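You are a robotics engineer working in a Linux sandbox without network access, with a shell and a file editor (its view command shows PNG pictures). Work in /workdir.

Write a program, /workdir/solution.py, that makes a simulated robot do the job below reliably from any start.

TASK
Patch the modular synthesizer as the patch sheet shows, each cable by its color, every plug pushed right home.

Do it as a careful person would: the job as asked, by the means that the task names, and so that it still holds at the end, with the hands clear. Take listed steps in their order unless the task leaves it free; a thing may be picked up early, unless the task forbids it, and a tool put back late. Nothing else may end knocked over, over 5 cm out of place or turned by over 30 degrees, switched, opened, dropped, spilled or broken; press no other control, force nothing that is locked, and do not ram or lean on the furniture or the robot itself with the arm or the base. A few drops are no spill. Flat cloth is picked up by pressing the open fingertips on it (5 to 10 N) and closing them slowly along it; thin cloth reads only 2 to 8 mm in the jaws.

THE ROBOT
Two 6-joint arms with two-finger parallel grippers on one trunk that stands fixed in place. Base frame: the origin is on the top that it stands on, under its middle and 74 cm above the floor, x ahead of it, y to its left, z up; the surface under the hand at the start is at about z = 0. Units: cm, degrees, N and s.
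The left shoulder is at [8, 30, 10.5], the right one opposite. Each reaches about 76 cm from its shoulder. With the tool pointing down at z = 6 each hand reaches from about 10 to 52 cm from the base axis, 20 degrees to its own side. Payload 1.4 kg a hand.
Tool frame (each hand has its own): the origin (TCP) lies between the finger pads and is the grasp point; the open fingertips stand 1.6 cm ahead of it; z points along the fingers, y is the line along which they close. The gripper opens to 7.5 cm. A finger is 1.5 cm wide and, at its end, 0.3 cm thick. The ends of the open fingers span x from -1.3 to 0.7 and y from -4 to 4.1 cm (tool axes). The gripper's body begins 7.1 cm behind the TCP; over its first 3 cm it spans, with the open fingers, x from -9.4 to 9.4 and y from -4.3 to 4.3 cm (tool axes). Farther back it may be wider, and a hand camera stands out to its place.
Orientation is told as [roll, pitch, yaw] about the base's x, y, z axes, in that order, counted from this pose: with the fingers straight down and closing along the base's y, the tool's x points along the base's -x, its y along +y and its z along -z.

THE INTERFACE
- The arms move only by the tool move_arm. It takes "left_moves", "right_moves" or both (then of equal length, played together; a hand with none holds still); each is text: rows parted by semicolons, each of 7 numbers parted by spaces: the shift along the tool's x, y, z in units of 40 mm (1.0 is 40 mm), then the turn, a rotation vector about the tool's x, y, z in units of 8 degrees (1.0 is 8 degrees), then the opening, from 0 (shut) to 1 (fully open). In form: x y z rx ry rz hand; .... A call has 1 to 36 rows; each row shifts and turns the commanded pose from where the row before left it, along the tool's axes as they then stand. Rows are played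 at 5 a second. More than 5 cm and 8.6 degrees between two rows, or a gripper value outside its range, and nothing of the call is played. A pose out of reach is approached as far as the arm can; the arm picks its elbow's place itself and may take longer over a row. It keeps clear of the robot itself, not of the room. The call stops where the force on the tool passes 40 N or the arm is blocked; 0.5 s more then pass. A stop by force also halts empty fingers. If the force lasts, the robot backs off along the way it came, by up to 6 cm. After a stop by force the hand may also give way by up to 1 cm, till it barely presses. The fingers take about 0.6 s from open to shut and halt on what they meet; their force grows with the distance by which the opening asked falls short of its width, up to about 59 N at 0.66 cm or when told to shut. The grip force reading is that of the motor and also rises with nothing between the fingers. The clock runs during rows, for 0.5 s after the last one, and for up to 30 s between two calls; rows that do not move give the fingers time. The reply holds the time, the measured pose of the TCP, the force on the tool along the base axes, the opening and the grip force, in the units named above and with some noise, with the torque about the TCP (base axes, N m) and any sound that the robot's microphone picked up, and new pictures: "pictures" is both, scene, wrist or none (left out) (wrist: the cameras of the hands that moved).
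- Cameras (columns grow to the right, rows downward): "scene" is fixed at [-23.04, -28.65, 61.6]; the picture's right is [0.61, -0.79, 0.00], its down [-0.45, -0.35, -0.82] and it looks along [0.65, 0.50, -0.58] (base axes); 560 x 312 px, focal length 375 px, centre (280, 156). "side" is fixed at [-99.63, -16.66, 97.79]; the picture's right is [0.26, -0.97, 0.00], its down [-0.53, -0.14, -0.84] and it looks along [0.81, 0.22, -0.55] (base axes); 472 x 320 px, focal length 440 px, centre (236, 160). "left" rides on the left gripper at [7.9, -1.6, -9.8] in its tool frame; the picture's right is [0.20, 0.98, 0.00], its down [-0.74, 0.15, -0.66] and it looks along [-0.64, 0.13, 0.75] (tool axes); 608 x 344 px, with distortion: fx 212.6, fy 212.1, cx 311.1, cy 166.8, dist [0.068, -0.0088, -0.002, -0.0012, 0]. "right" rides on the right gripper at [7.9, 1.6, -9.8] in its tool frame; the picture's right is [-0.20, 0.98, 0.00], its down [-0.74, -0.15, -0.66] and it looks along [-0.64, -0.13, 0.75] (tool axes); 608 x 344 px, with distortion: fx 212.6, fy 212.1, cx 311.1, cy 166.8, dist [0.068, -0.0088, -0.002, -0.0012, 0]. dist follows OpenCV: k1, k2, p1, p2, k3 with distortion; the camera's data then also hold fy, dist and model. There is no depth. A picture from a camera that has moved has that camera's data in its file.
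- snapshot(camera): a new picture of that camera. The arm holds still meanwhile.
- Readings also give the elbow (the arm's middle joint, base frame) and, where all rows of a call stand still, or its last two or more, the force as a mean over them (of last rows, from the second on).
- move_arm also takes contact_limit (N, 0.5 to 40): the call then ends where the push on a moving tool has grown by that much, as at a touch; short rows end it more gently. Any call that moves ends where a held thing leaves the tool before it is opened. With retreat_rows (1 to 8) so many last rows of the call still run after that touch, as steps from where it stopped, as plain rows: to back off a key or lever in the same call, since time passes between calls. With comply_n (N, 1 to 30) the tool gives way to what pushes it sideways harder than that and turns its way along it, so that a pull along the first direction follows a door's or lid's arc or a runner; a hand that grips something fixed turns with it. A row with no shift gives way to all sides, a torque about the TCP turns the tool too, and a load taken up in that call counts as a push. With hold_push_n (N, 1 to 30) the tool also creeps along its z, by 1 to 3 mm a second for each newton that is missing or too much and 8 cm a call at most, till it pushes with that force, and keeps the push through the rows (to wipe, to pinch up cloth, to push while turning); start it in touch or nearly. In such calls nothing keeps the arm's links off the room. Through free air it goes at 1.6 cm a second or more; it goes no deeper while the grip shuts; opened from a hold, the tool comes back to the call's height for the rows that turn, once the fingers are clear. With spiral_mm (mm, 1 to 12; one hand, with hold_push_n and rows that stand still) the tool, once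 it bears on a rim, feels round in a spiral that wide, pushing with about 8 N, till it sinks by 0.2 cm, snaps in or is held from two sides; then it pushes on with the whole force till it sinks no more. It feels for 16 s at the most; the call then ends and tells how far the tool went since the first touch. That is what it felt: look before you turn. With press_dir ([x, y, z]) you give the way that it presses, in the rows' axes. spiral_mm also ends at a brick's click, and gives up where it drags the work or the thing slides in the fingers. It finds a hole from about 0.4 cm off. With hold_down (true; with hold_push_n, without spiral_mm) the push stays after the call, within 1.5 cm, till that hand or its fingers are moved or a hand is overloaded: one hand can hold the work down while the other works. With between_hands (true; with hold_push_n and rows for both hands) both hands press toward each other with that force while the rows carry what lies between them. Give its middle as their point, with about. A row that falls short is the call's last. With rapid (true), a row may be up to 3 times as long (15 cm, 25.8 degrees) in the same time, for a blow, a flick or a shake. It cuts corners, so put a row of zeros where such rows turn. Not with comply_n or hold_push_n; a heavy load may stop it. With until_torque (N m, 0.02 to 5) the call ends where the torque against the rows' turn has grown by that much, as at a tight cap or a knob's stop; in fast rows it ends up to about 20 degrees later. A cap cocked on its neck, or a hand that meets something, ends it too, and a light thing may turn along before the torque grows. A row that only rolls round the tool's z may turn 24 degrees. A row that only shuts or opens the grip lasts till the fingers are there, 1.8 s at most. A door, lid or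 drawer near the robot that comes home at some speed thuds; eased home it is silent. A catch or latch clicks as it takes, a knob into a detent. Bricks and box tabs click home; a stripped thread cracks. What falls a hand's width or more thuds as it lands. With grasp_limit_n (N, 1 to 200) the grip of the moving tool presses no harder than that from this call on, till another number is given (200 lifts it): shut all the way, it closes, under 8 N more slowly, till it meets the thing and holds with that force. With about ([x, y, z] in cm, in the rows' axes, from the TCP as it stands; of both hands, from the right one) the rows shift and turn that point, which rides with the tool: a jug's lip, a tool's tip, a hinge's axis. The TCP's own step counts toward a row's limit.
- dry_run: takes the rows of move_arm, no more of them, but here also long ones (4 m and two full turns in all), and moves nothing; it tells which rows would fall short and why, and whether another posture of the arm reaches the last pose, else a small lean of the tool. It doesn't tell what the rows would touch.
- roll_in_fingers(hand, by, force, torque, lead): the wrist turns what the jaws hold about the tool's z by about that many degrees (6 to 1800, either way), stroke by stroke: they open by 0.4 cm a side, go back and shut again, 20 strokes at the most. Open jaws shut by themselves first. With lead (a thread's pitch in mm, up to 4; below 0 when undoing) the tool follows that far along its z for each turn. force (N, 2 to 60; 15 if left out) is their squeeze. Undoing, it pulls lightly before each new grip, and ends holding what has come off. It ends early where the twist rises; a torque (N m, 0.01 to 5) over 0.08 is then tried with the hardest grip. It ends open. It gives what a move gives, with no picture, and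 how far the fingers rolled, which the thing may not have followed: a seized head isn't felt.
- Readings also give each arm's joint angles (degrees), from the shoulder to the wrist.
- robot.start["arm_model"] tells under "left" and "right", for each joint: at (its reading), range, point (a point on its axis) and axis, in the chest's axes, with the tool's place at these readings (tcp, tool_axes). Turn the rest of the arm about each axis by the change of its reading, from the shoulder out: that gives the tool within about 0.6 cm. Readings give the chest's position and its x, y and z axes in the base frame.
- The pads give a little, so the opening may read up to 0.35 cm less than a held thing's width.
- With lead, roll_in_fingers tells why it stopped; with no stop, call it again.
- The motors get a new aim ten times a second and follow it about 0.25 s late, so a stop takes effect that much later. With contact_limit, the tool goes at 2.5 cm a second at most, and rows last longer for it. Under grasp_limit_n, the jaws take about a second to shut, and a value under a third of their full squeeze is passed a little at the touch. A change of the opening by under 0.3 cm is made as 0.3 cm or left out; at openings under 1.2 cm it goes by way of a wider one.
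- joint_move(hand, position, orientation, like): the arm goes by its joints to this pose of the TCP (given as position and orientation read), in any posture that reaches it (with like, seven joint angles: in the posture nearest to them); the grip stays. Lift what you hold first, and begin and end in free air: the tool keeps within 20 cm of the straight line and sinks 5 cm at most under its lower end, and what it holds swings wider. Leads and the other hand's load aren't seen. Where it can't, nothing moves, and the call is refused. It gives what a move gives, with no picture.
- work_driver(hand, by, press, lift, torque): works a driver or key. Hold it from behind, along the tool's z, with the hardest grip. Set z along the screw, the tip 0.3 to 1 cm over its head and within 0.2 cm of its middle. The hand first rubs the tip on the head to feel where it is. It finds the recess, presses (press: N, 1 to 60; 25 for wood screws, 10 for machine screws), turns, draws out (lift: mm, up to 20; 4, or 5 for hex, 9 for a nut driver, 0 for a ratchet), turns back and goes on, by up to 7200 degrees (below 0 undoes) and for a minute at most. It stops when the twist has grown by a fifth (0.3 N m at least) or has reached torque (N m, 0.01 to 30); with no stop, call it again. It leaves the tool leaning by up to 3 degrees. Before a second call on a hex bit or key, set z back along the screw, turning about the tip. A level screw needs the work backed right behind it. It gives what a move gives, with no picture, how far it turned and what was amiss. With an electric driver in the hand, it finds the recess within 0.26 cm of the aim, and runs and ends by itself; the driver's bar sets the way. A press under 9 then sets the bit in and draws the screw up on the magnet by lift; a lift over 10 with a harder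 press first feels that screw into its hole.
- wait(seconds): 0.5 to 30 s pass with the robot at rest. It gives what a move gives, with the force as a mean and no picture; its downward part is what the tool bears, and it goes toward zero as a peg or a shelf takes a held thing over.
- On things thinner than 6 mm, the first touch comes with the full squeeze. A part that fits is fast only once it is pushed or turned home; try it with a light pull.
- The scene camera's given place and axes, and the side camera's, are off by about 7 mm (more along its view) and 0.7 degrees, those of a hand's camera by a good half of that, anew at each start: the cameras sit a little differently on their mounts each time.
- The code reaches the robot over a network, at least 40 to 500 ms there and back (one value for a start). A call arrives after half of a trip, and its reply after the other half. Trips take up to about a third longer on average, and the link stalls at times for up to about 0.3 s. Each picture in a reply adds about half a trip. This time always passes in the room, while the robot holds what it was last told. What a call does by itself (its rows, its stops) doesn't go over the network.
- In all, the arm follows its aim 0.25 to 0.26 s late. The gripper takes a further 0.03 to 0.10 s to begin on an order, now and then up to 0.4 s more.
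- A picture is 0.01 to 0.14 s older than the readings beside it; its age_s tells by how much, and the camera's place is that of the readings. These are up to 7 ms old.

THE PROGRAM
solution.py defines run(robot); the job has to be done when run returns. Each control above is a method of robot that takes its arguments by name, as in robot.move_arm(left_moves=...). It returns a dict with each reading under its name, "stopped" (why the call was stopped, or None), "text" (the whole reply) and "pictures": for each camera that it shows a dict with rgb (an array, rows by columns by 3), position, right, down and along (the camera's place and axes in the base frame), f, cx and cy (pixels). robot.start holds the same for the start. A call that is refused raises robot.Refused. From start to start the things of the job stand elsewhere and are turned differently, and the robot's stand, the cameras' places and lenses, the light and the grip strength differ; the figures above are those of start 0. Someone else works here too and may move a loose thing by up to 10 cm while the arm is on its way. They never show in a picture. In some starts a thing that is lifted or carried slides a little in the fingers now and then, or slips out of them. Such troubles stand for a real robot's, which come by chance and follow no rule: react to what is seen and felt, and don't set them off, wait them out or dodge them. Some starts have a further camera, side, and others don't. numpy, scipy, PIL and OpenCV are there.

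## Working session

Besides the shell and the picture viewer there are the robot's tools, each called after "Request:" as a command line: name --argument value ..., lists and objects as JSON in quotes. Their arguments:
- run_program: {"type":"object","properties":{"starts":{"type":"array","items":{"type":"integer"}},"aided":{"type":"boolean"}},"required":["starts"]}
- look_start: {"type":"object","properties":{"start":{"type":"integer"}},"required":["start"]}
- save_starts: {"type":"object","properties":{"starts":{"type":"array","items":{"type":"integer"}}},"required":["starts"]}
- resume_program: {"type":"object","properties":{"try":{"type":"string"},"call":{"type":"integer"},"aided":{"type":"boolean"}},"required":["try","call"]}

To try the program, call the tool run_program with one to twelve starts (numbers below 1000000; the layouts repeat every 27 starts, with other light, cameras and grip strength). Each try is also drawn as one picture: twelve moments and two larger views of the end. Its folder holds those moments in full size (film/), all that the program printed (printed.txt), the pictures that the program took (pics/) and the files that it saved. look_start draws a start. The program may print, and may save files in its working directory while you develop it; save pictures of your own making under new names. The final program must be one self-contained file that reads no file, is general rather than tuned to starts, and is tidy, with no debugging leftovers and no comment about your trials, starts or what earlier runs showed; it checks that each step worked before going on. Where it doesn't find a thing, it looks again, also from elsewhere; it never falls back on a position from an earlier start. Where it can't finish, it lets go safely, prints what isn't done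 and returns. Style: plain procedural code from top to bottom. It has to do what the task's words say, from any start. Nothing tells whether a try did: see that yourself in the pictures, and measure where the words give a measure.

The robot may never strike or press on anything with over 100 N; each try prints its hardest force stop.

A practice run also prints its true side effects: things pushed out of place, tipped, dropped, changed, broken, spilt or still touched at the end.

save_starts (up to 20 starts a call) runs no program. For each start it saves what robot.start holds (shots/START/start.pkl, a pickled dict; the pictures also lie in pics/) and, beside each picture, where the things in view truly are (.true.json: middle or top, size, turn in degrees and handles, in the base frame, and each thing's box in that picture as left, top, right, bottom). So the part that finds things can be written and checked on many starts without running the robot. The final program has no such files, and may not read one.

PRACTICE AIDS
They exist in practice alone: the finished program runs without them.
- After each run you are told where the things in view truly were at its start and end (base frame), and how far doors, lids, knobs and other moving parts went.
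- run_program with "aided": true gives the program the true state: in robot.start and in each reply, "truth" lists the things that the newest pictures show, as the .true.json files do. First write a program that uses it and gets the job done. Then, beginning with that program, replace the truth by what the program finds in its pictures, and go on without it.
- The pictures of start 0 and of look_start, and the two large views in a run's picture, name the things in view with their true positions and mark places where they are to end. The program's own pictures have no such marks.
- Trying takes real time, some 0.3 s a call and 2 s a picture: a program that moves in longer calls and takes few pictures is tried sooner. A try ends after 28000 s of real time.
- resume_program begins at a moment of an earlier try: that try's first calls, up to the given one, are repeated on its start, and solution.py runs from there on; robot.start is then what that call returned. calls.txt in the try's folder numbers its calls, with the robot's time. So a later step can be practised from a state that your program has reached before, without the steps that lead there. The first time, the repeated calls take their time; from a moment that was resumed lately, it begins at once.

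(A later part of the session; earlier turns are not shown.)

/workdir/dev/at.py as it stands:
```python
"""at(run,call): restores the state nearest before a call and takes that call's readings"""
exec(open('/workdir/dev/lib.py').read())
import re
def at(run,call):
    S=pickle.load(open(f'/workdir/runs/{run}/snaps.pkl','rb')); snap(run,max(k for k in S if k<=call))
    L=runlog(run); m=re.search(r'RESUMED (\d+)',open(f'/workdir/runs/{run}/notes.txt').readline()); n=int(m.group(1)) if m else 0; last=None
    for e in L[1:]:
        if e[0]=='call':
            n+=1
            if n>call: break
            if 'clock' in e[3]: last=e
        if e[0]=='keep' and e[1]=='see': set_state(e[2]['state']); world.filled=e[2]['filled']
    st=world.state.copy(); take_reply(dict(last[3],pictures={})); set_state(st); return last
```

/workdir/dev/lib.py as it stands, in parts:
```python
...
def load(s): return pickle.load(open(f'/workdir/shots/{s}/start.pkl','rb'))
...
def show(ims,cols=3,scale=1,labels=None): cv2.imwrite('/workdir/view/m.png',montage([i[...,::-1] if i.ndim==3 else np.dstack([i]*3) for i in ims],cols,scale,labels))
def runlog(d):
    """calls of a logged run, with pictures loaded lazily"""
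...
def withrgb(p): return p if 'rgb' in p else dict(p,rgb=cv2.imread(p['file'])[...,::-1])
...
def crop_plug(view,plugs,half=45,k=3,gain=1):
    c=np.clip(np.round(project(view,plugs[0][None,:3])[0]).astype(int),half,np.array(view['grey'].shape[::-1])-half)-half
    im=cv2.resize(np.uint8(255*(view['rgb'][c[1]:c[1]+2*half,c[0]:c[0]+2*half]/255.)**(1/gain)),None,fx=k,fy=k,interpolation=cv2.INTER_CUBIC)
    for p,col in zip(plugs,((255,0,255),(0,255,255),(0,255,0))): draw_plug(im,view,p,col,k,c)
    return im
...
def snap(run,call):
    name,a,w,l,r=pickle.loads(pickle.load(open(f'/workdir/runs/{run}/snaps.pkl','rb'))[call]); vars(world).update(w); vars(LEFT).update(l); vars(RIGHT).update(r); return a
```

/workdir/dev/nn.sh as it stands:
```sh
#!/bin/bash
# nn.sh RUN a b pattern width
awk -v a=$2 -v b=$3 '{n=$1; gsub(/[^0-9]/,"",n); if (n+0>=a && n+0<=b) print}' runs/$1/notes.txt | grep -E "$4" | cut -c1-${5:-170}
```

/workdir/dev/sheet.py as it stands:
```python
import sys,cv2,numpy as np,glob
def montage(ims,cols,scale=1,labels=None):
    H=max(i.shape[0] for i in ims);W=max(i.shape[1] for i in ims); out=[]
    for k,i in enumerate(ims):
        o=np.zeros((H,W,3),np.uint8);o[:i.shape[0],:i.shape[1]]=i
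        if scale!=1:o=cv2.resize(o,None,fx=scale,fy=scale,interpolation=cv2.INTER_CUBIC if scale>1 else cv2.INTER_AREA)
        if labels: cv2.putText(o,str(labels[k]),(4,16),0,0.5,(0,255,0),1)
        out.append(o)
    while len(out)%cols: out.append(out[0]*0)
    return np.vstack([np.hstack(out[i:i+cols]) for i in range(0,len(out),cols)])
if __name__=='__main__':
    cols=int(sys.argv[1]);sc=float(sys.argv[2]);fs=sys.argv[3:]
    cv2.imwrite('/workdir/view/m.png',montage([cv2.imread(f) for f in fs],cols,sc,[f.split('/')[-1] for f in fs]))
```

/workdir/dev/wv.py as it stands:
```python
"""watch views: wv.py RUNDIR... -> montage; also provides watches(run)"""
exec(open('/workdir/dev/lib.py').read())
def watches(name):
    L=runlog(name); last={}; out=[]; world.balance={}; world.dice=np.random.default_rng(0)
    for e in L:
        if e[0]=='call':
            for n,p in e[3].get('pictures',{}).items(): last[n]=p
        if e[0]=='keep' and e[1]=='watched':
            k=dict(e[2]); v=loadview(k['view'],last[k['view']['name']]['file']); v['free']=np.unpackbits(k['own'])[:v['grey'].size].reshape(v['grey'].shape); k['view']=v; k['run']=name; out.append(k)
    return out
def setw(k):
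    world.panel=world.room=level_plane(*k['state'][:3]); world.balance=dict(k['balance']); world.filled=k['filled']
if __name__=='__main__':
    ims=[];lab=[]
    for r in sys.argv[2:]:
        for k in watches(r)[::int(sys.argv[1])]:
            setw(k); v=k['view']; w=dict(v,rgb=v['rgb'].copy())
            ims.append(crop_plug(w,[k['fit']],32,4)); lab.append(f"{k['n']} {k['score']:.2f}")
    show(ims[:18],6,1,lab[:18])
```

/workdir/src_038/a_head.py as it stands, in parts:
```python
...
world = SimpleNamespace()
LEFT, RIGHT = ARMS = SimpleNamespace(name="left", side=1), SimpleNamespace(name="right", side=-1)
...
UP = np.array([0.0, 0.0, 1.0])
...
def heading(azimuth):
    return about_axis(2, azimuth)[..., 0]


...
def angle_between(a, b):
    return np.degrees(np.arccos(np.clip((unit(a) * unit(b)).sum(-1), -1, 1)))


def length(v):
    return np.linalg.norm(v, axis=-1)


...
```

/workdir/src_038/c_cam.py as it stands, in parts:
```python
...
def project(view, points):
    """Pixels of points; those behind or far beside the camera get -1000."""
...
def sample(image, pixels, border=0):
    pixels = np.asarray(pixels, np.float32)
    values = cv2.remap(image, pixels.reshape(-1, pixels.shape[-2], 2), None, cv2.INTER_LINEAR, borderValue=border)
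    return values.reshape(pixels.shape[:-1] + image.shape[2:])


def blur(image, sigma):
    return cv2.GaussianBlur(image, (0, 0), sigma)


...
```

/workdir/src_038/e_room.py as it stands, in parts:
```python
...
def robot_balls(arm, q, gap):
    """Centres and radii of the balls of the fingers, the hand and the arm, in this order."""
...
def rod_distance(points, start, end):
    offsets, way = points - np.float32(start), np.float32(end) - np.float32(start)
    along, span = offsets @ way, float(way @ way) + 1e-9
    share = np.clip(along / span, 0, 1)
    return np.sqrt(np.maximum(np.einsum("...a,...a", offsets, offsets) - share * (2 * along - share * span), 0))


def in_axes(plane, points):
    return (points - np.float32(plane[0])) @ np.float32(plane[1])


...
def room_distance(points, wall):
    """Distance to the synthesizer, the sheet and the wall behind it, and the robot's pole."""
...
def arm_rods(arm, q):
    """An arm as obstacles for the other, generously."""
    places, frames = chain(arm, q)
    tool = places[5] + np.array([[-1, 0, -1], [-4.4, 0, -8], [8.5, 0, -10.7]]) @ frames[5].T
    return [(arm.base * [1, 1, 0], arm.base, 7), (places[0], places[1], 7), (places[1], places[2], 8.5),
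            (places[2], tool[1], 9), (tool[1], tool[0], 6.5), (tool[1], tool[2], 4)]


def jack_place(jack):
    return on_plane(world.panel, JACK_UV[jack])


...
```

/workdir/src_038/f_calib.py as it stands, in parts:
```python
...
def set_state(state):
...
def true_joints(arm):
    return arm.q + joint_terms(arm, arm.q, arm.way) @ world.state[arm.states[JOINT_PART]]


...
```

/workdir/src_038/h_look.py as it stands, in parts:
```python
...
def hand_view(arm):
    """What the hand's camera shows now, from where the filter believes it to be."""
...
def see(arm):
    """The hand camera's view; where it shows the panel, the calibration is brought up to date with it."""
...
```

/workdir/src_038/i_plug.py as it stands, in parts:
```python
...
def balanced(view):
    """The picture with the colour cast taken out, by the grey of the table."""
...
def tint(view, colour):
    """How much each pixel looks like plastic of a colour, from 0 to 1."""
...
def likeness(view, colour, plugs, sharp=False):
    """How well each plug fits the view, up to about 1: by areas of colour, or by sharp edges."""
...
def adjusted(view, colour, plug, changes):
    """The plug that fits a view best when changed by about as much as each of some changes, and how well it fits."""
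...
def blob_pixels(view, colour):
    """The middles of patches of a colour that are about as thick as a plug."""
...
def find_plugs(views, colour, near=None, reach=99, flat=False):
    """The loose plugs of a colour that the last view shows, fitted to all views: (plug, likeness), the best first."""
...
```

```bash
cd /workdir/dev && cat > t54.py <<'E'
exec(open('/workdir/dev/lib.py').read())
import re,os
for d in sorted(glob.glob('/workdir/runs/03[78]_*')):
    N=open(d+'/notes.txt').read().split('\n'); L=[e for e in pickle.load(open(d+'/log.pkl','rb'))[1:] if e[0]=='call']
    col=None; rest=None
    def plugs(n):
        while n>0 and 'truth' not in L[n-1][3]: n-=1
        return [t for t in L[n-1][3]['truth'] if t['name']==col+' plug']
    for i,l in enumerate(N):
        m=re.match(r'\[(\d+) t\d+\] +(.*)',l)
        if not m: continue
        n,r=int(m[1]),m[2]
        if r.startswith('>> plug_in'): col,row=re.findall(r'\w+',r[10:])[:2]
        if r.startswith('take [') and 'RAISED' not in r: g=np.array(re.findall(r'-?\d+\.\d*',r.split('[')[2])[:3],float); tn=n; sl=re.search(r' s(\S+)',r)[1]
        if r.startswith('## bear'): bn=n; bl=r
        if r.startswith('## take_anew') and row=='in' and n-bn<5 and d[-10:]!='037_start6' or (r.startswith('## take_anew') and row=='in' and n<615):
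            P=plugs(tn-3)
            if not P: continue
            p0=min(P,key=lambda t:length(np.array(t['centre'])-g)); seat=[t for t in P if t is not p0]
            f=lambda k:min(plugs(k) or [p0],key=lambda t:t['centre'][2]>5.9 and t['tilt']<6)
            a=f(bn); b=f(min(bn+2,n)); way=heading(a['yaw']-90); dd=np.array(a['centre'])-p0['centre']; s=np.array(b['centre'])-a['centre']
            ds=[length((np.array(x['centre'])-seat[0]['centre'])[:2]) for x in (p0,a)] if seat else [0,0]
            print(d[-7:],n,col[0],'s'+sl,f"z0 {p0['centre'][2]} moved al {dd@way:.1f} sd {np.cross(way,dd)[2]:.1f} dist {ds[0]:.0f}->{ds[1]:.0f} turn {(a['yaw']-p0['yaw']+180)%360-180:.0f} | z {a['centre'][2]} slid {s@way:.1f} {np.cross(way,s)[2]:.1f} tilt {b['tilt']}",'X' if 'RAISED' in r else '')
E
python3 t54.py
```

```text
_start6 76 y s110 z0 0.9 moved al 1.4 sd -10.2 dist 9->18 turn 33 | z 2.0 slid 0.2 -0.1 tilt 100 X
_start6 95 y s80 z0 0.6 moved al 3.4 sd 10.1 dist 17->21 turn 9 | z 1.0 slid -0.1 0.1 tilt 109 
_start6 105 y s80 z0 0.6 moved al -9.0 sd 21.8 dist 17->21 turn 3 | z 1.1 slid -0.0 -0.2 tilt 106 
_start6 197 y s120 z0 0.6 moved al 0.7 sd -6.6 dist 9->15 turn 68 | z 1.2 slid 0.2 0.1 tilt 99 
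_start6 282 r s90 z0 2.1 moved al 17.1 sd -7.4 dist 4->23 turn 97 | z 1.1 slid -1.3 1.2 tilt 90 
_start6 291 r s90 z0 2.1 moved al -18.2 sd -3.7 dist 4->23 turn -123 | z 0.6 slid 1.1 0.1 tilt 76 X
_start6 399 g s90 z0 1.4 moved al 6.2 sd -13.4 dist 13->14 turn 2 | z 1.3 slid -0.2 0.1 tilt 102 
_start6 409 g s90 z0 1.4 moved al 16.1 sd -14.7 dist 13->13 turn 3 | z 1.0 slid 0.0 0.0 tilt 102 
_start6 586 w s90 z0 0.6 moved al 4.2 sd -8.9 dist 17->24 turn -2 | z 1.2 slid 0.2 0.0 tilt 98 
_start8 77 y s100 z0 2.8 moved al 16.0 sd 2.8 dist 6->23 turn 30 | z 1.3 slid 0.0 -0.2 tilt 98 
_start8 167 r s120 z0 0.9 moved al 21.0 sd -1.4 dist 15->24 turn 46 | z 2.4 slid -0.6 0.3 tilt 111 
_start8 177 r s120 z0 0.9 moved al 19.0 sd 25.1 dist 15->24 turn 27 | z 1.3 slid 0.1 -0.1 tilt 104 
_start8 187 r s120 z0 0.9 moved al 17.7 sd 24.4 dist 15->23 turn 22 | z 1.0 slid -0.1 -0.0 tilt 102 
_start8 267 g s70 z0 0.6 moved al 6.1 sd -1.2 dist 19->25 turn 12 | z 1.0 slid -0.1 -0.3 tilt 90 
_start8 426 w s90 z0 1.1 moved al 9.6 sd -7.8 dist 11->23 turn 32 | z 1.1 slid -0.1 0.1 tilt 99 
_start8 436 w s90 z0 1.1 moved al 9.2 sd -8.1 dist 11->23 turn 33 | z 0.8 slid -0.5 0.1 tilt 98 
start10 66 y s80 z0 0.8 moved al 2.3 sd -7.8 dist 15->23 turn 96 | z 1.5 slid -4.4 8.4 tilt 88 X
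start10 198 r s100 z0 1.2 moved al 7.2 sd -6.3 dist 15->25 turn 19 | z 1.4 slid -0.2 0.0 tilt 90 
start10 338 g s110 z0 0.6 moved al 12.2 sd -5.7 dist 4->11 turn -17 | z 0.6 slid 0.0 0.0 tilt 90 
start10 428 b s80 z0 1.8 moved al 3.6 sd -14.0 dist 8->19 turn -33 | z 1.2 slid -0.1 0.3 tilt 95 
start10 519 w s90 z0 2.1 moved al 6.3 sd 14.1 dist 11->21 turn -54 | z 1.0 slid 0.1 -0.1 tilt 92 
start10 550 w s100 z0 0.9 moved al 8.1 sd 8.2 dist 10->20 turn -65 | z 1.2 slid 0.2 0.0 tilt 100 
start10 562 w s100 z0 0.9 moved al 2.8 sd 14.2 dist 10->24 turn -54 | z 0.9 slid -0.1 -0.1 tilt 103 
start10 574 w s100 z0 0.9 moved al 3.0 sd 10.4 dist 10->20 turn -68 | z 1.5 slid 0.3 -0.0 tilt 102 
start10 619 y s100 z0 0.8 moved al 4.1 sd -11.4 dist 11->20 turn 11 | z 1.0 slid -0.3 -0.1 tilt 88 
start11 64 y s90 z0 0.6 moved al 11.1 sd -0.8 dist 16->24 turn 32 | z 1.0 slid -0.3 0.3 tilt 90 
start11 134 r s110 z0 1.0 moved al 15.9 sd 16.7 dist 16->25 turn 32 | z 1.0 slid 0.0 -0.1 tilt 94 
start11 302 b s130 z0 0.6 moved al 6.5 sd -6.6 dist 10->15 turn 128 | z 1.3 slid -0.1 0.3 tilt 101 X
start11 321 b s90 z0 0.7 moved al -2.5 sd 6.6 dist 15->21 turn 64 | z 1.0 slid 0.1 0.1 tilt 92 
start12 78 y s100 z0 0.6 moved al 2.9 sd 13.0 dist 12->22 turn -24 | z 1.0 slid 0.1 -0.0 tilt 94 
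start12 175 r s110 z0 0.9 moved al 12.4 sd 14.0 dist 14->25 turn -17 | z 1.8 slid 0.4 -0.0 tilt 106 
start14 81 y s90 z0 0.6 moved al -8.5 sd -2.3 dist 13->21 turn 8 | z 1.0 slid 0.0 0.1 tilt 98 
start14 159 r s90 z0 1.1 moved al 4.4 sd -9.6 dist 5->15 turn -88 | z 1.1 slid -0.2 0.0 tilt 94 
start14 491 w s110 z0 0.6 moved al 11.7 sd 3.2 dist 12->24 turn 7 | z 1.0 slid 0.2 -0.1 tilt 93 
start15 70 y s100 z0 0.6 moved al -2.4 sd 10.9 dist 13->22 turn 18 | z 1.0 slid 0.1 -0.1 tilt 91 
start15 266 g s90 z0 1.5 moved al -16.8 sd 11.5 dist 13->18 turn -91 | z 1.3 slid 0.1 -0.1 tilt 107 
start15 276 g s90 z0 1.5 moved al -2.1 sd -22.8 dist 13->20 turn 150 | z 1.3 slid -0.3 0.3 tilt 98 
start16 79 y s90 z0 0.6 moved al 11.4 sd -0.2 dist 15->21 turn 39 | z 1.3 slid -9.6 4.3 tilt 90 X
start16 98 y s90 z0 0.6 moved al 10.2 sd -6.0 dist 12->22 turn 37 | z 1.3 slid -2.1 1.2 tilt 90 
start16 120 y s90 z0 0.6 moved al 4.9 sd 19.0 dist 12->22 turn -19 | z 0.6 slid -0.3 -0.1 tilt 90 X
start16 224 r s90 z0 1.8 moved al 16.4 sd -2.4 dist 7->24 turn 48 | z 1.3 slid -2.1 0.9 tilt 90 
start16 233 r s90 z0 1.8 moved al -16.2 sd -2.7 dist 7->23 turn -156 | z 0.6 slid 4.2 0.4 tilt 79 X
start16 334 g s50 z0 0.9 moved al -7.5 sd 9.4 dist 10->18 turn -32 | z 0.9 slid 0.1 -0.2 tilt 100 
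start16 540 w s90 z0 0.6 moved al 4.8 sd -6.1 dist 18->24 turn 1 | z 1.1 slid -0.2 0.1 tilt 91 
start17 59 y s80 z0 0.9 moved al 0.3 sd 10.8 dist 13->23 turn -15 | z 1.1 slid 0.3 -0.1 tilt 90 
start17 143 r s110 z0 0.7 moved al -20.0 sd -13.9 dist 19->22 turn 62 | z 1.5 slid -0.1 0.3 tilt 103 X
start17 167 r s100 z0 0.6 moved al 1.0 sd -10.0 dist 15->19 turn -3 | z 1.0 slid -0.1 0.2 tilt 99 
start17 255 g s61 z0 0.6 moved al 29.6 sd -10.3 dist 22->21 turn -12 | z 0.9 slid -0.1 0.0 tilt 87 
start17 496 w s80 z0 0.8 moved al 12.1 sd -4.9 dist 16->25 turn -9 | z 1.4 slid -3.4 -0.2 tilt 90 
start17 505 w s80 z0 0.8 moved al 9.0 sd -4.8 dist 16->20 turn -21 | z 0.6 slid -4.0 0.2 tilt 81 X
start17 528 w s80 z0 0.8 moved al 7.1 sd 0.5 dist 17->23 turn -19 | z 1.4 slid -7.6 -1.8 tilt 87 X
start17 556 w s100 z0 0.7 moved al 7.2 sd 1.1 dist 16->22 turn -28 | z 1.3 slid -0.3 -0.1 tilt 88 
_start9 160 r s90 z0 1.2 moved al 0.8 sd 12.3 dist 17->22 turn -16 | z 1.3 slid -0.2 -0.0 tilt 98 
_start9 259 g s80 z0 0.9 moved al 2.8 sd 11.3 dist 13->22 turn -20 | z 1.2 slid 0.3 0.1 tilt 102 
_start9 269 g s80 z0 0.9 moved al 0.8 sd 11.7 dist 13->22 turn -32 | z 0.9 slid 0.1 0.0 tilt 101 
_start9 279 g s80 z0 0.9 moved al -10.4 sd -6.7 dist 13->24 turn -171 | z 0.9 slid 0.0 0.0 tilt 100 
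_start9 289 g s80 z0 0.9 moved al -7.5 sd -6.6 dist 13->22 turn 176 | z 0.8 slid 0.1 0.0 tilt 100 
_start9 491 w s90 z0 0.8 moved al 6.9 sd 2.7 dist 16->24 turn -6 | z 1.5 slid -0.0 0.2 tilt 97 
```

```bash
cd /workdir/dev && cat > pk.py <<'E'
"""pk.py RUN n,n,n [RUN n,n] : montage of the pictures of some calls; env C (cols) S (scale)"""
exec(open('/workdir/dev/lib.py').read())
import os
A=sys.argv[1:]; ims=[];labs=[]
for r,ns in zip(A[::2],A[1::2]):
    ns=list(map(int,ns.split(','))); n=0
    for e in runlog(r)[1:]:
        if e[0]=='call':
            n+=1
            if n in ns:
                for k,p in e[3].get('pictures',{}).items():
                    ims.append(cv2.resize(np.uint8(255*(withrgb(p)['rgb']/255.)**(1/1.3)),(608,344))); labs.append(f'{r[-2:]} {n} {k}')
show(ims,int(os.environ.get('C',3)),float(os.environ.get('S',.75)),labs)
E
python3 pk.py 038_start14 404,405,416,196,199,200 038_start9 94,95,99; cd ..;  dev/nn.sh 038_start9 100 112 'locate' 200; dev/nn.sh 038_start14 200 218 'locate' 200
```

```text
[101 t328] locate [red] -> [] [([6.7, -9.6, 0.6], -55.0, 90), ([8.7, -12.5, 0.6], -55.0, 90)]
[203 t562] locate [green] -> [] [([11.9, -14.2, 0.6], -91.0, 90), ([11.9, -17.9, 0.6], -85.0, 90)]
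```

View /workdir/view/m.png

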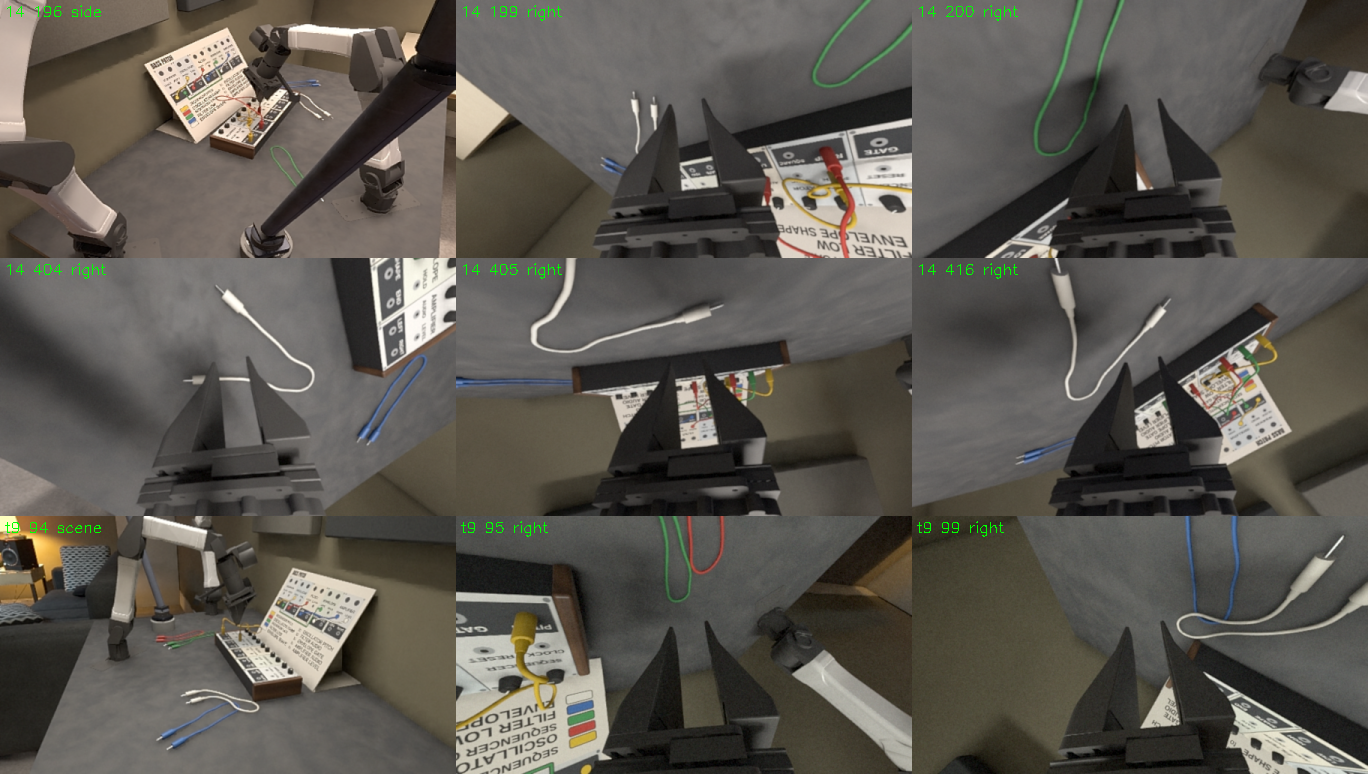

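```bash
cd /workdir/dev && cat >> at.py <<'E'
def seen(run,call):
    """the hand view of a call, as see() returned it"""
    at(run,call); n=0
    for e in runlog(run)[1:]:
        if e[0]=='call': n+=1; last=e[3] if e[3].get('pictures') else last if n>1 else None
        if e[0]=='keep' and e[1]=='see' and n==call:
            k=e[2]; arm=LEFT if k['arm']=='left' else RIGHT; arm.width=k['width']; world.reply['pictures']={arm.name:withrgb(last['pictures'][arm.name])}
            return dict(hand_view(arm),p=k['p'],R=k['R'])
E
cat > t55.py <<'E'
exec(open('/workdir/dev/at.py').read())
a,b=seen('038_start14',404),seen('038_start14',405)
plug=np.r_[32.55,-31.35,.56,-.92,.39,.01]
print(likeness(a,'white',plug[None]),likeness(b,'white',plug[None]),blob_pixels(b,'white'),project(b,plug[None,:3]),b['p'],world.balance)
show([np.uint8(255*tint(b,'white')),b['rgb'],crop_plug(b,[plug],40,4)],3,.8)
E
python3 t55.py; cat > t56.py <<'E'
import re,glob
R=[]
for d in sorted(glob.glob('/workdir/runs/03[78]_*')):
    k=0
    for l in open(d+'/notes.txt'):
        if 'watched' in l: s=float(re.search(r'->(\S+)',l)[1]); k=-1
        if '] set_down' in l: k+=1; al=re.search(r' al(\S+)',l); al=al and al[1]
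        if '] find_jack' in l: R.append((s,k,'True' in l,al,d[-2:],re.match(r'\[(\d+)',l)[1]))
for lo,hi in((0,50),(50,58),(58,63),(63,66),(66,70)): print(lo,hi,' '.join(f"{k}{'' if ok else 'X'}" for s,k,ok,*_ in R if lo<=s<hi))
print([r for r in R if not r[2] or r[1]>3])
E
python3 t56.py
```

```text
[0.99] [-0.18] [[153   0]
 [152  13]
 [151  26]
 [104  94]
 [265  99]
 [103 105]
 [189 111]
 [180 115]] [[320.55  71.41]] [ 23.61 -44.38   9.63] {'scene': array([1.02, 1.  , 0.98]), 'side': array([1.12, 0.98, 0.9 ]), 'left': array([1.  , 1.  , 0.99]), 'right': array([1.02, 1.  , 0.98])}
0 50 1 1
50 58 1 2 1 4 2 1 1 2 1 2 1 1 1 2 4 5 2 2 1 1 0X 4 2 2 1 1 2 3 1 3 1 1 1 4
58 63 1 1 1 2 2 2 1 1 1 1 2 1 1 1 1 5 3 1 2 2 5X 4 1 4 2 2 3 3 1 1 3 1 3 2 1 2 1 1 3 1 1 2 1
63 66 5X 1 2 1 1 3 1 1 4 3 1 3 1
66 70 5X 1 1 2 1 1 1 4 1 4
[(64.9, 5, False, '-10', 't6', '141'), (66.1, 5, False, '-10', 't6', '172'), (56.5, 4, True, '-4', 't6', '373'), (59.6, 5, True, '-0', '12', '51'), (66.3, 4, True, '-10', '12', '200'), (57.5, 4, True, '-0', '12', '335'), (59.4, 5, False, '-2', '12', '449'), (62.2, 4, True, '-2', '12', '477'), (51.9, 5, True, '-38', '12', '536'), (61.0, 4, True, '1', '14', '185'), (64.1, 4, True, '1', '14', '290'), (57.8, 0, False, '-3', '16', '110'), (57.4, 4, True, '-2', '16', '198'), (66.5, 4, True, '-1', 't9', '188'), (57.4, 4, True, '-1', 't9', '357')]
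```

View /workdir/view/m.png

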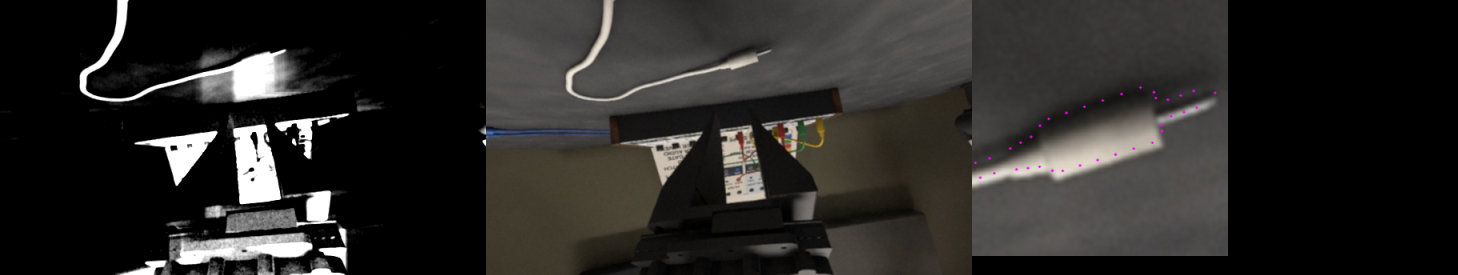

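```bash
cd /workdir/dev && cat > t57.py <<'E'
__name__='x'
exec(open('/workdir/dev/wv.py').read())
import os,re
def mk(mode):
    def f(view,colour):
        key=colour+mode
        if key not in view:
            hue, saturation, value = cv2.split(cv2.cvtColor(blur(balanced(view), 0.6), cv2.COLOR_RGB2HSV))
            light = value * (1 - saturation)
            size = int(np.clip(2.6 * view["lens"][0] / max(view["p"][2] - 5, 10), 9, 55))
            o = cv2.morphologyEx(blur(value, 1.5), cv2.MORPH_OPEN, np.ones((size, size), np.uint8))
            m = np.float32(cv2.medianBlur(np.uint8(np.clip(value,0,255)), size|1))
            around={'o':o,'m':m,'g':np.sqrt(o*m)}[mode]
            view[key] = np.clip(np.log((light + 15) / (around + 15)) / 0.5 - 0.2, 0, 1) * np.clip(2.2 - 5 * saturation, 0, 1)
        return view[key]
    return f
res={m:[] for m in 'omg'}; S={m:[] for m in 'omg'}; F={m:[] for m in 'omg'}
for d in sorted(glob.glob('/workdir/runs/03[78]_*')):
    run=os.path.basename(d); SN=pickle.load(open(d+'/snaps.pkl','rb')); snap(run,min(SN))
    for k in watches(d):
        if k['colour']!='white' or not k['truth']: continue
        setw(k)
        for m in 'omg':
            tint=mk(m); fit,sc=adjusted(k['view'],'white',k['plug'],k['changes']); res[m].append((angle_between(fit[3:],-UP)-k['truth'][2],sc))
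    # search views
    N=open(d+'/notes.txt').read(); calls={int(x) for x in re.findall(r'\[(\d+) t\d+\] find_plugs \[\[[^\]]*\] white',N)}; n=0
    for e in runlog(d)[1:]:
        if e[0]=='call': n+=1; last=e[3]
        if e[0]=='keep' and e[1]=='see' and n in calls and n<700 and e[2]['arm'] in last['pictures']:
            k=e[2]; set_state(k['state']); world.filled=k['filled']; arm=LEFT if k['arm']=='left' else RIGHT; arm.width=k['width']; arm.q=np.zeros(6); world.reply={'pictures':{arm.name:withrgb(last['pictures'][arm.name])}}
            v=dict(hand_view(arm),p=k['p'],R=k['R'])
            T=[np.r_[t['centre'],heading(t['yaw']-90)[:2]*math.sin(math.radians(t['tilt'])),-math.cos(math.radians(t['tilt']))] for t in last.get('truth',[]) if t['name']=='white plug' and t['centre'][2]<3]
            vis=[t for t in T if sample(v['free'],project(v,(t[:3]+t[3:]*np.array([[-2],[0],[2]]))[None])).all()]
            for m in 'omg':
                tint=mk(m); fd=find_plugs([v],'white')
                for t in vis: S[m].append(max([s for p,s in fd if angle_between(p[:3]-v['p'],t[:3]-v['p'])<5]+[0]))
                F[m].append(sum(s>.5 and all(angle_between(p[:3]-v['p'],t[:3]-v['p'])>6 for t in T) for p,s in fd))
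for m in 'omg':
    r=np.array(res[m]); s=np.array(S[m]); print(m,len(r),'rms',np.sqrt((r[:,0]**2).mean()).round(1),'max',np.abs(r[:,0]).max().round(1),'score',np.percentile(r[:,1],[0,10,50]),'| search',len(s),np.percentile(s,[5,10,25,50]),'false',np.mean(F[m]).round(2))
E
timeout 570 python3 t57.py
```

```text
o 29 rms 4.7 max 23.6 score [0.25 0.35 0.66] | search 141 [0.   0.   0.61 0.83] false 2.08
m 29 rms 2.9 max 12.5 score [0.21 0.28 0.49] | search 141 [0.   0.   0.55 0.79] false 1.81
g 29 rms 5.1 max 23.3 score [0.24 0.31 0.61] | search 141 [0.   0.52 0.66 0.84] false 1.88
```

```bash
cd /workdir/dev && cat > t58.py <<'E'
__name__='x'
exec(open('/workdir/dev/wv.py').read())
import os
ims=[];lab=[];E=[]
for d in sorted(glob.glob('/workdir/runs/03[78]_*')):
    for k in watches(d):
        if not k['truth']: continue
        err=angle_between(k['fit'][3:],-UP)-k['truth'][2]; E.append(abs(err))
        if abs(err)>3:
            setw(k); ims.append(crop_plug(k['view'],[k['fit']],40,3)); lab.append(f"{d[-2:]} {k['n']} {k['score']:.2f} e{err:.0f}")
print(len(E),np.percentile(E,[50,80,90,95]),len(ims)); show(ims[:10],5,1,lab[:10])
E
python3 t58.py; cd ..; dev/nn.sh 038_start12 500 546 'watched|set_down|##|check_held' 190 | sed 's/set_down.*rel/sd/'
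```

```text
124 [0.52 1.1  1.74 3.  ] 7
[504 t1321] check_held [right] -> None [0.31 0.01 1.02 0.88 0.   0.48] [([45.4, -26.0, 0.9], 2.0, 74), ([46.6, -19.0, 6.2], -62.0, 0)]
[508 t1340]    watched 0.37 slant 61->51.9 along 0.10 face 0.81 tilt 18/3
[510 t1342] check_held [right] -> None [ 0.   -0.01  1.78  0.79 -0.    0.62] [([56.7, -24.1, 11.9], -83.0, 21), ([46.6, -19.0, 6.2], -62.0, 0)]
[514 t1350] sd [ 0.12  0.99 -0.18] z7.4 al-18 sd13 [([56.1, -24.2, 7.4], -84.0, 22)]
[517 t1360] sd [ 0.36  0.41 -0.24] z7.3 al-21 sd14 [([56.6, -24.5, 7.3], -82.0, 25)]
[523 t1375] sd [ 0.16  0.19 -0.31] z7.3 al-23 sd16 [([56.6, -24.8, 7.3], -82.0, 28)]
[529 t1390] sd [ 0.05  0.52 -0.44] z7.2 al-26 sd17 [([56.3, -24.7, 7.2], -81.0, 31)]
[532 t1400] sd [ 0.88  0.35 -0.57] z7.1 al-32 sd16 [([57.0, -24.2, 7.1], -73.0, 36)]
[536 t1412] sd [-0.22  0.26 -0.73] z7.0 al-38 sd16 [([56.2, -25.1, 7.0], -70.0, 41)]
[538 t1418] ## bear z7.0 al-38 sd16 ht52 slant90/52 w1.08 F0 g15 => z5.7 al-82 sd4 ht49 slant131/52 w1.12 F6 g8
[540 t1422] ## bear z5.7 al-83 sd5 ht50 slant133/52 w1.12 F-1 g8 => z5.8 al-98 sd-7 ht34 slant132/52 w1.12 F2 g9
[543 t1429] ## bear z5.8 al-98 sd-7 ht35 slant133/34 w1.08 F2 g28 => z5.8 al-97 sd-5 ht34 slant131/34 w1.08 F10 g28
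[544 t1434] ## bear z5.8 al-97 sd-5 ht34 slant131/34 w1.08 F10 g28 => z5.7 al-92 sd-2 ht34 slant126/34 w1.08 F16 g28
[546 t1438] ## push_in z5.8 al-98 sd-7 ht35 slant133/34 w1.12 F1 g9 RAISED the plug is not in the jack
```

View /workdir/view/m.png

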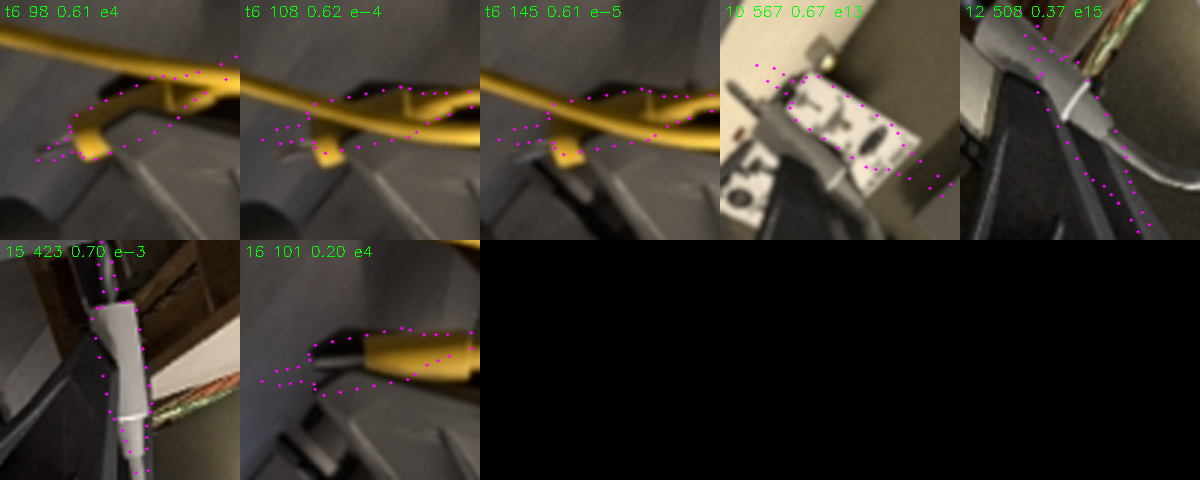

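```bash
cd /workdir && grep -h emptied runs/038_*/notes.txt | cut -c1-80 | tr '\n' ';'; echo; dev/nn.sh 038_start10 519 526 '.' 130; cd dev; cat > t59.py <<'E'
exec(open('/workdir/dev/at.py').read())
for c in (521,522,523):
    e=at('038_start10',c); r=e[3]; print(c,list(e[2])[:1],'L',LEFT.q.round(),r['left_position'],r['left_contact_force'],'R',RIGHT.q.round(),r['right_position'])
q=LEFT.q; ce,ra=robot_balls(LEFT,true_joints(LEFT),LEFT.width); d=room_distance(ce,21)-ra; print(d.min(),ce[d.argmin()],in_axes(world.room,ce[d.argmin()]),(ce[:,2]-ra).min(),LEFT.wall)
print(min((rod_distance(ce,a,b)-r-ra).min() for a,b,r in arm_rods(RIGHT,RIGHT.q)))
E
python3 t59.py; python3 - <<'E'
exec(open('/workdir/dev/at.py').read())
import re
ims=[]
for run in ('038_start10','038_start15'):
    n=int(re.search(r'\[(\d+) t\d+\] emptied \[\] -> \[\[',open(f'/workdir/runs/{run}/notes.txt').read())[1])
    for c in (n-2,n-1,n):
        v=seen(run,c)
        if v: plug=np.r_[jack_place(('in',6))+UP*1.35,-UP]; ims.append(crop_plug(v,[plug],25,4)); print(run,c,likeness(v,'green',plug[None]))
show(ims,6,1)
E
```

```text
[603 t1570] emptied [] -> [[in 6]];[760 t2004] emptied [] -> [];[448 t1235] emptied [] -> [];[588 t1553] emptied [] -> [];[524 t1392] emptied [] -> [];[594 t1544] emptied [] -> [];[491 t1369] emptied [] -> [[in 6]];[584 t1627] emptied [] -> [];[569 t1491] emptied [] -> [];[592 t1786] emptied [] -> [];[520 t1605] emptied [] -> [];
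[519 t1325] close_on [right [ 21.55 -29.58   0.6   -0.71   0.71   0.  ] True] -> None [0.27 0.08 1.43 0.84 0.   0.55] 1.08 z4.7 al
[519 t1325] ## take_anew z5.8 al-35 sd-12 ht50 slant85/90 w1.08 F-0 g52 => z4.7 al-92 sd-3 ht33 slant59/57 w1.08 F1 g52
[519 t1325] >> insert [right [in 9]]
[523 t1341] STOP stopped in row 14 (left hand): the arm was blocked; the commanded pose is now the measured one []
[523 t1344] park [left] RAISED the arm was stopped
[523 t1344] size_up RAISED the arm was stopped
[523 t1344] insert [right [in 9]] RAISED the arm was stopped
[523 t1344] plug_in [white [in 9]] RAISED the arm was stopped
[526 t1347] back_off [left [in 9]] -> None
521 ['left_moves'] L [-48.  32.  68.   2.  53.  93.] [38.97, -23.29, 30.55] [0.8, -0.7, 0.5] R [-65. -42. 151.  16. -56. -32.] [26.87, -45.27, 14.27]
522 ['left_moves'] L [-61.  64.  45.  -4.  55. 101.] [30.85, -37.29, 15.16] [-3.4, 6.1, -0.6] R [-65. -42. 151.  16. -56. -32.] [26.87, -45.27, 14.27]
523 ['left_moves'] L [-51.  48.  49.  -4.  45.  82.] [42.54, -28.87, 29.5] [-9.7, 8.3, -6.6] R [-62. -43. 150.  14. -69. -31.] [28.61, -41.14, 17.02]
14.158558 [ 51.34 -19.36  28.19] [-7.64  4.84 23.19] 14.642199 21.0
11.673901
038_start10 601 [-0.02]
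038_start10 602 [-0.03]
038_start10 603 [0.24]
038_start15 489 [-0.06]
038_start15 490 [0.]
038_start15 491 [-0.04]
```

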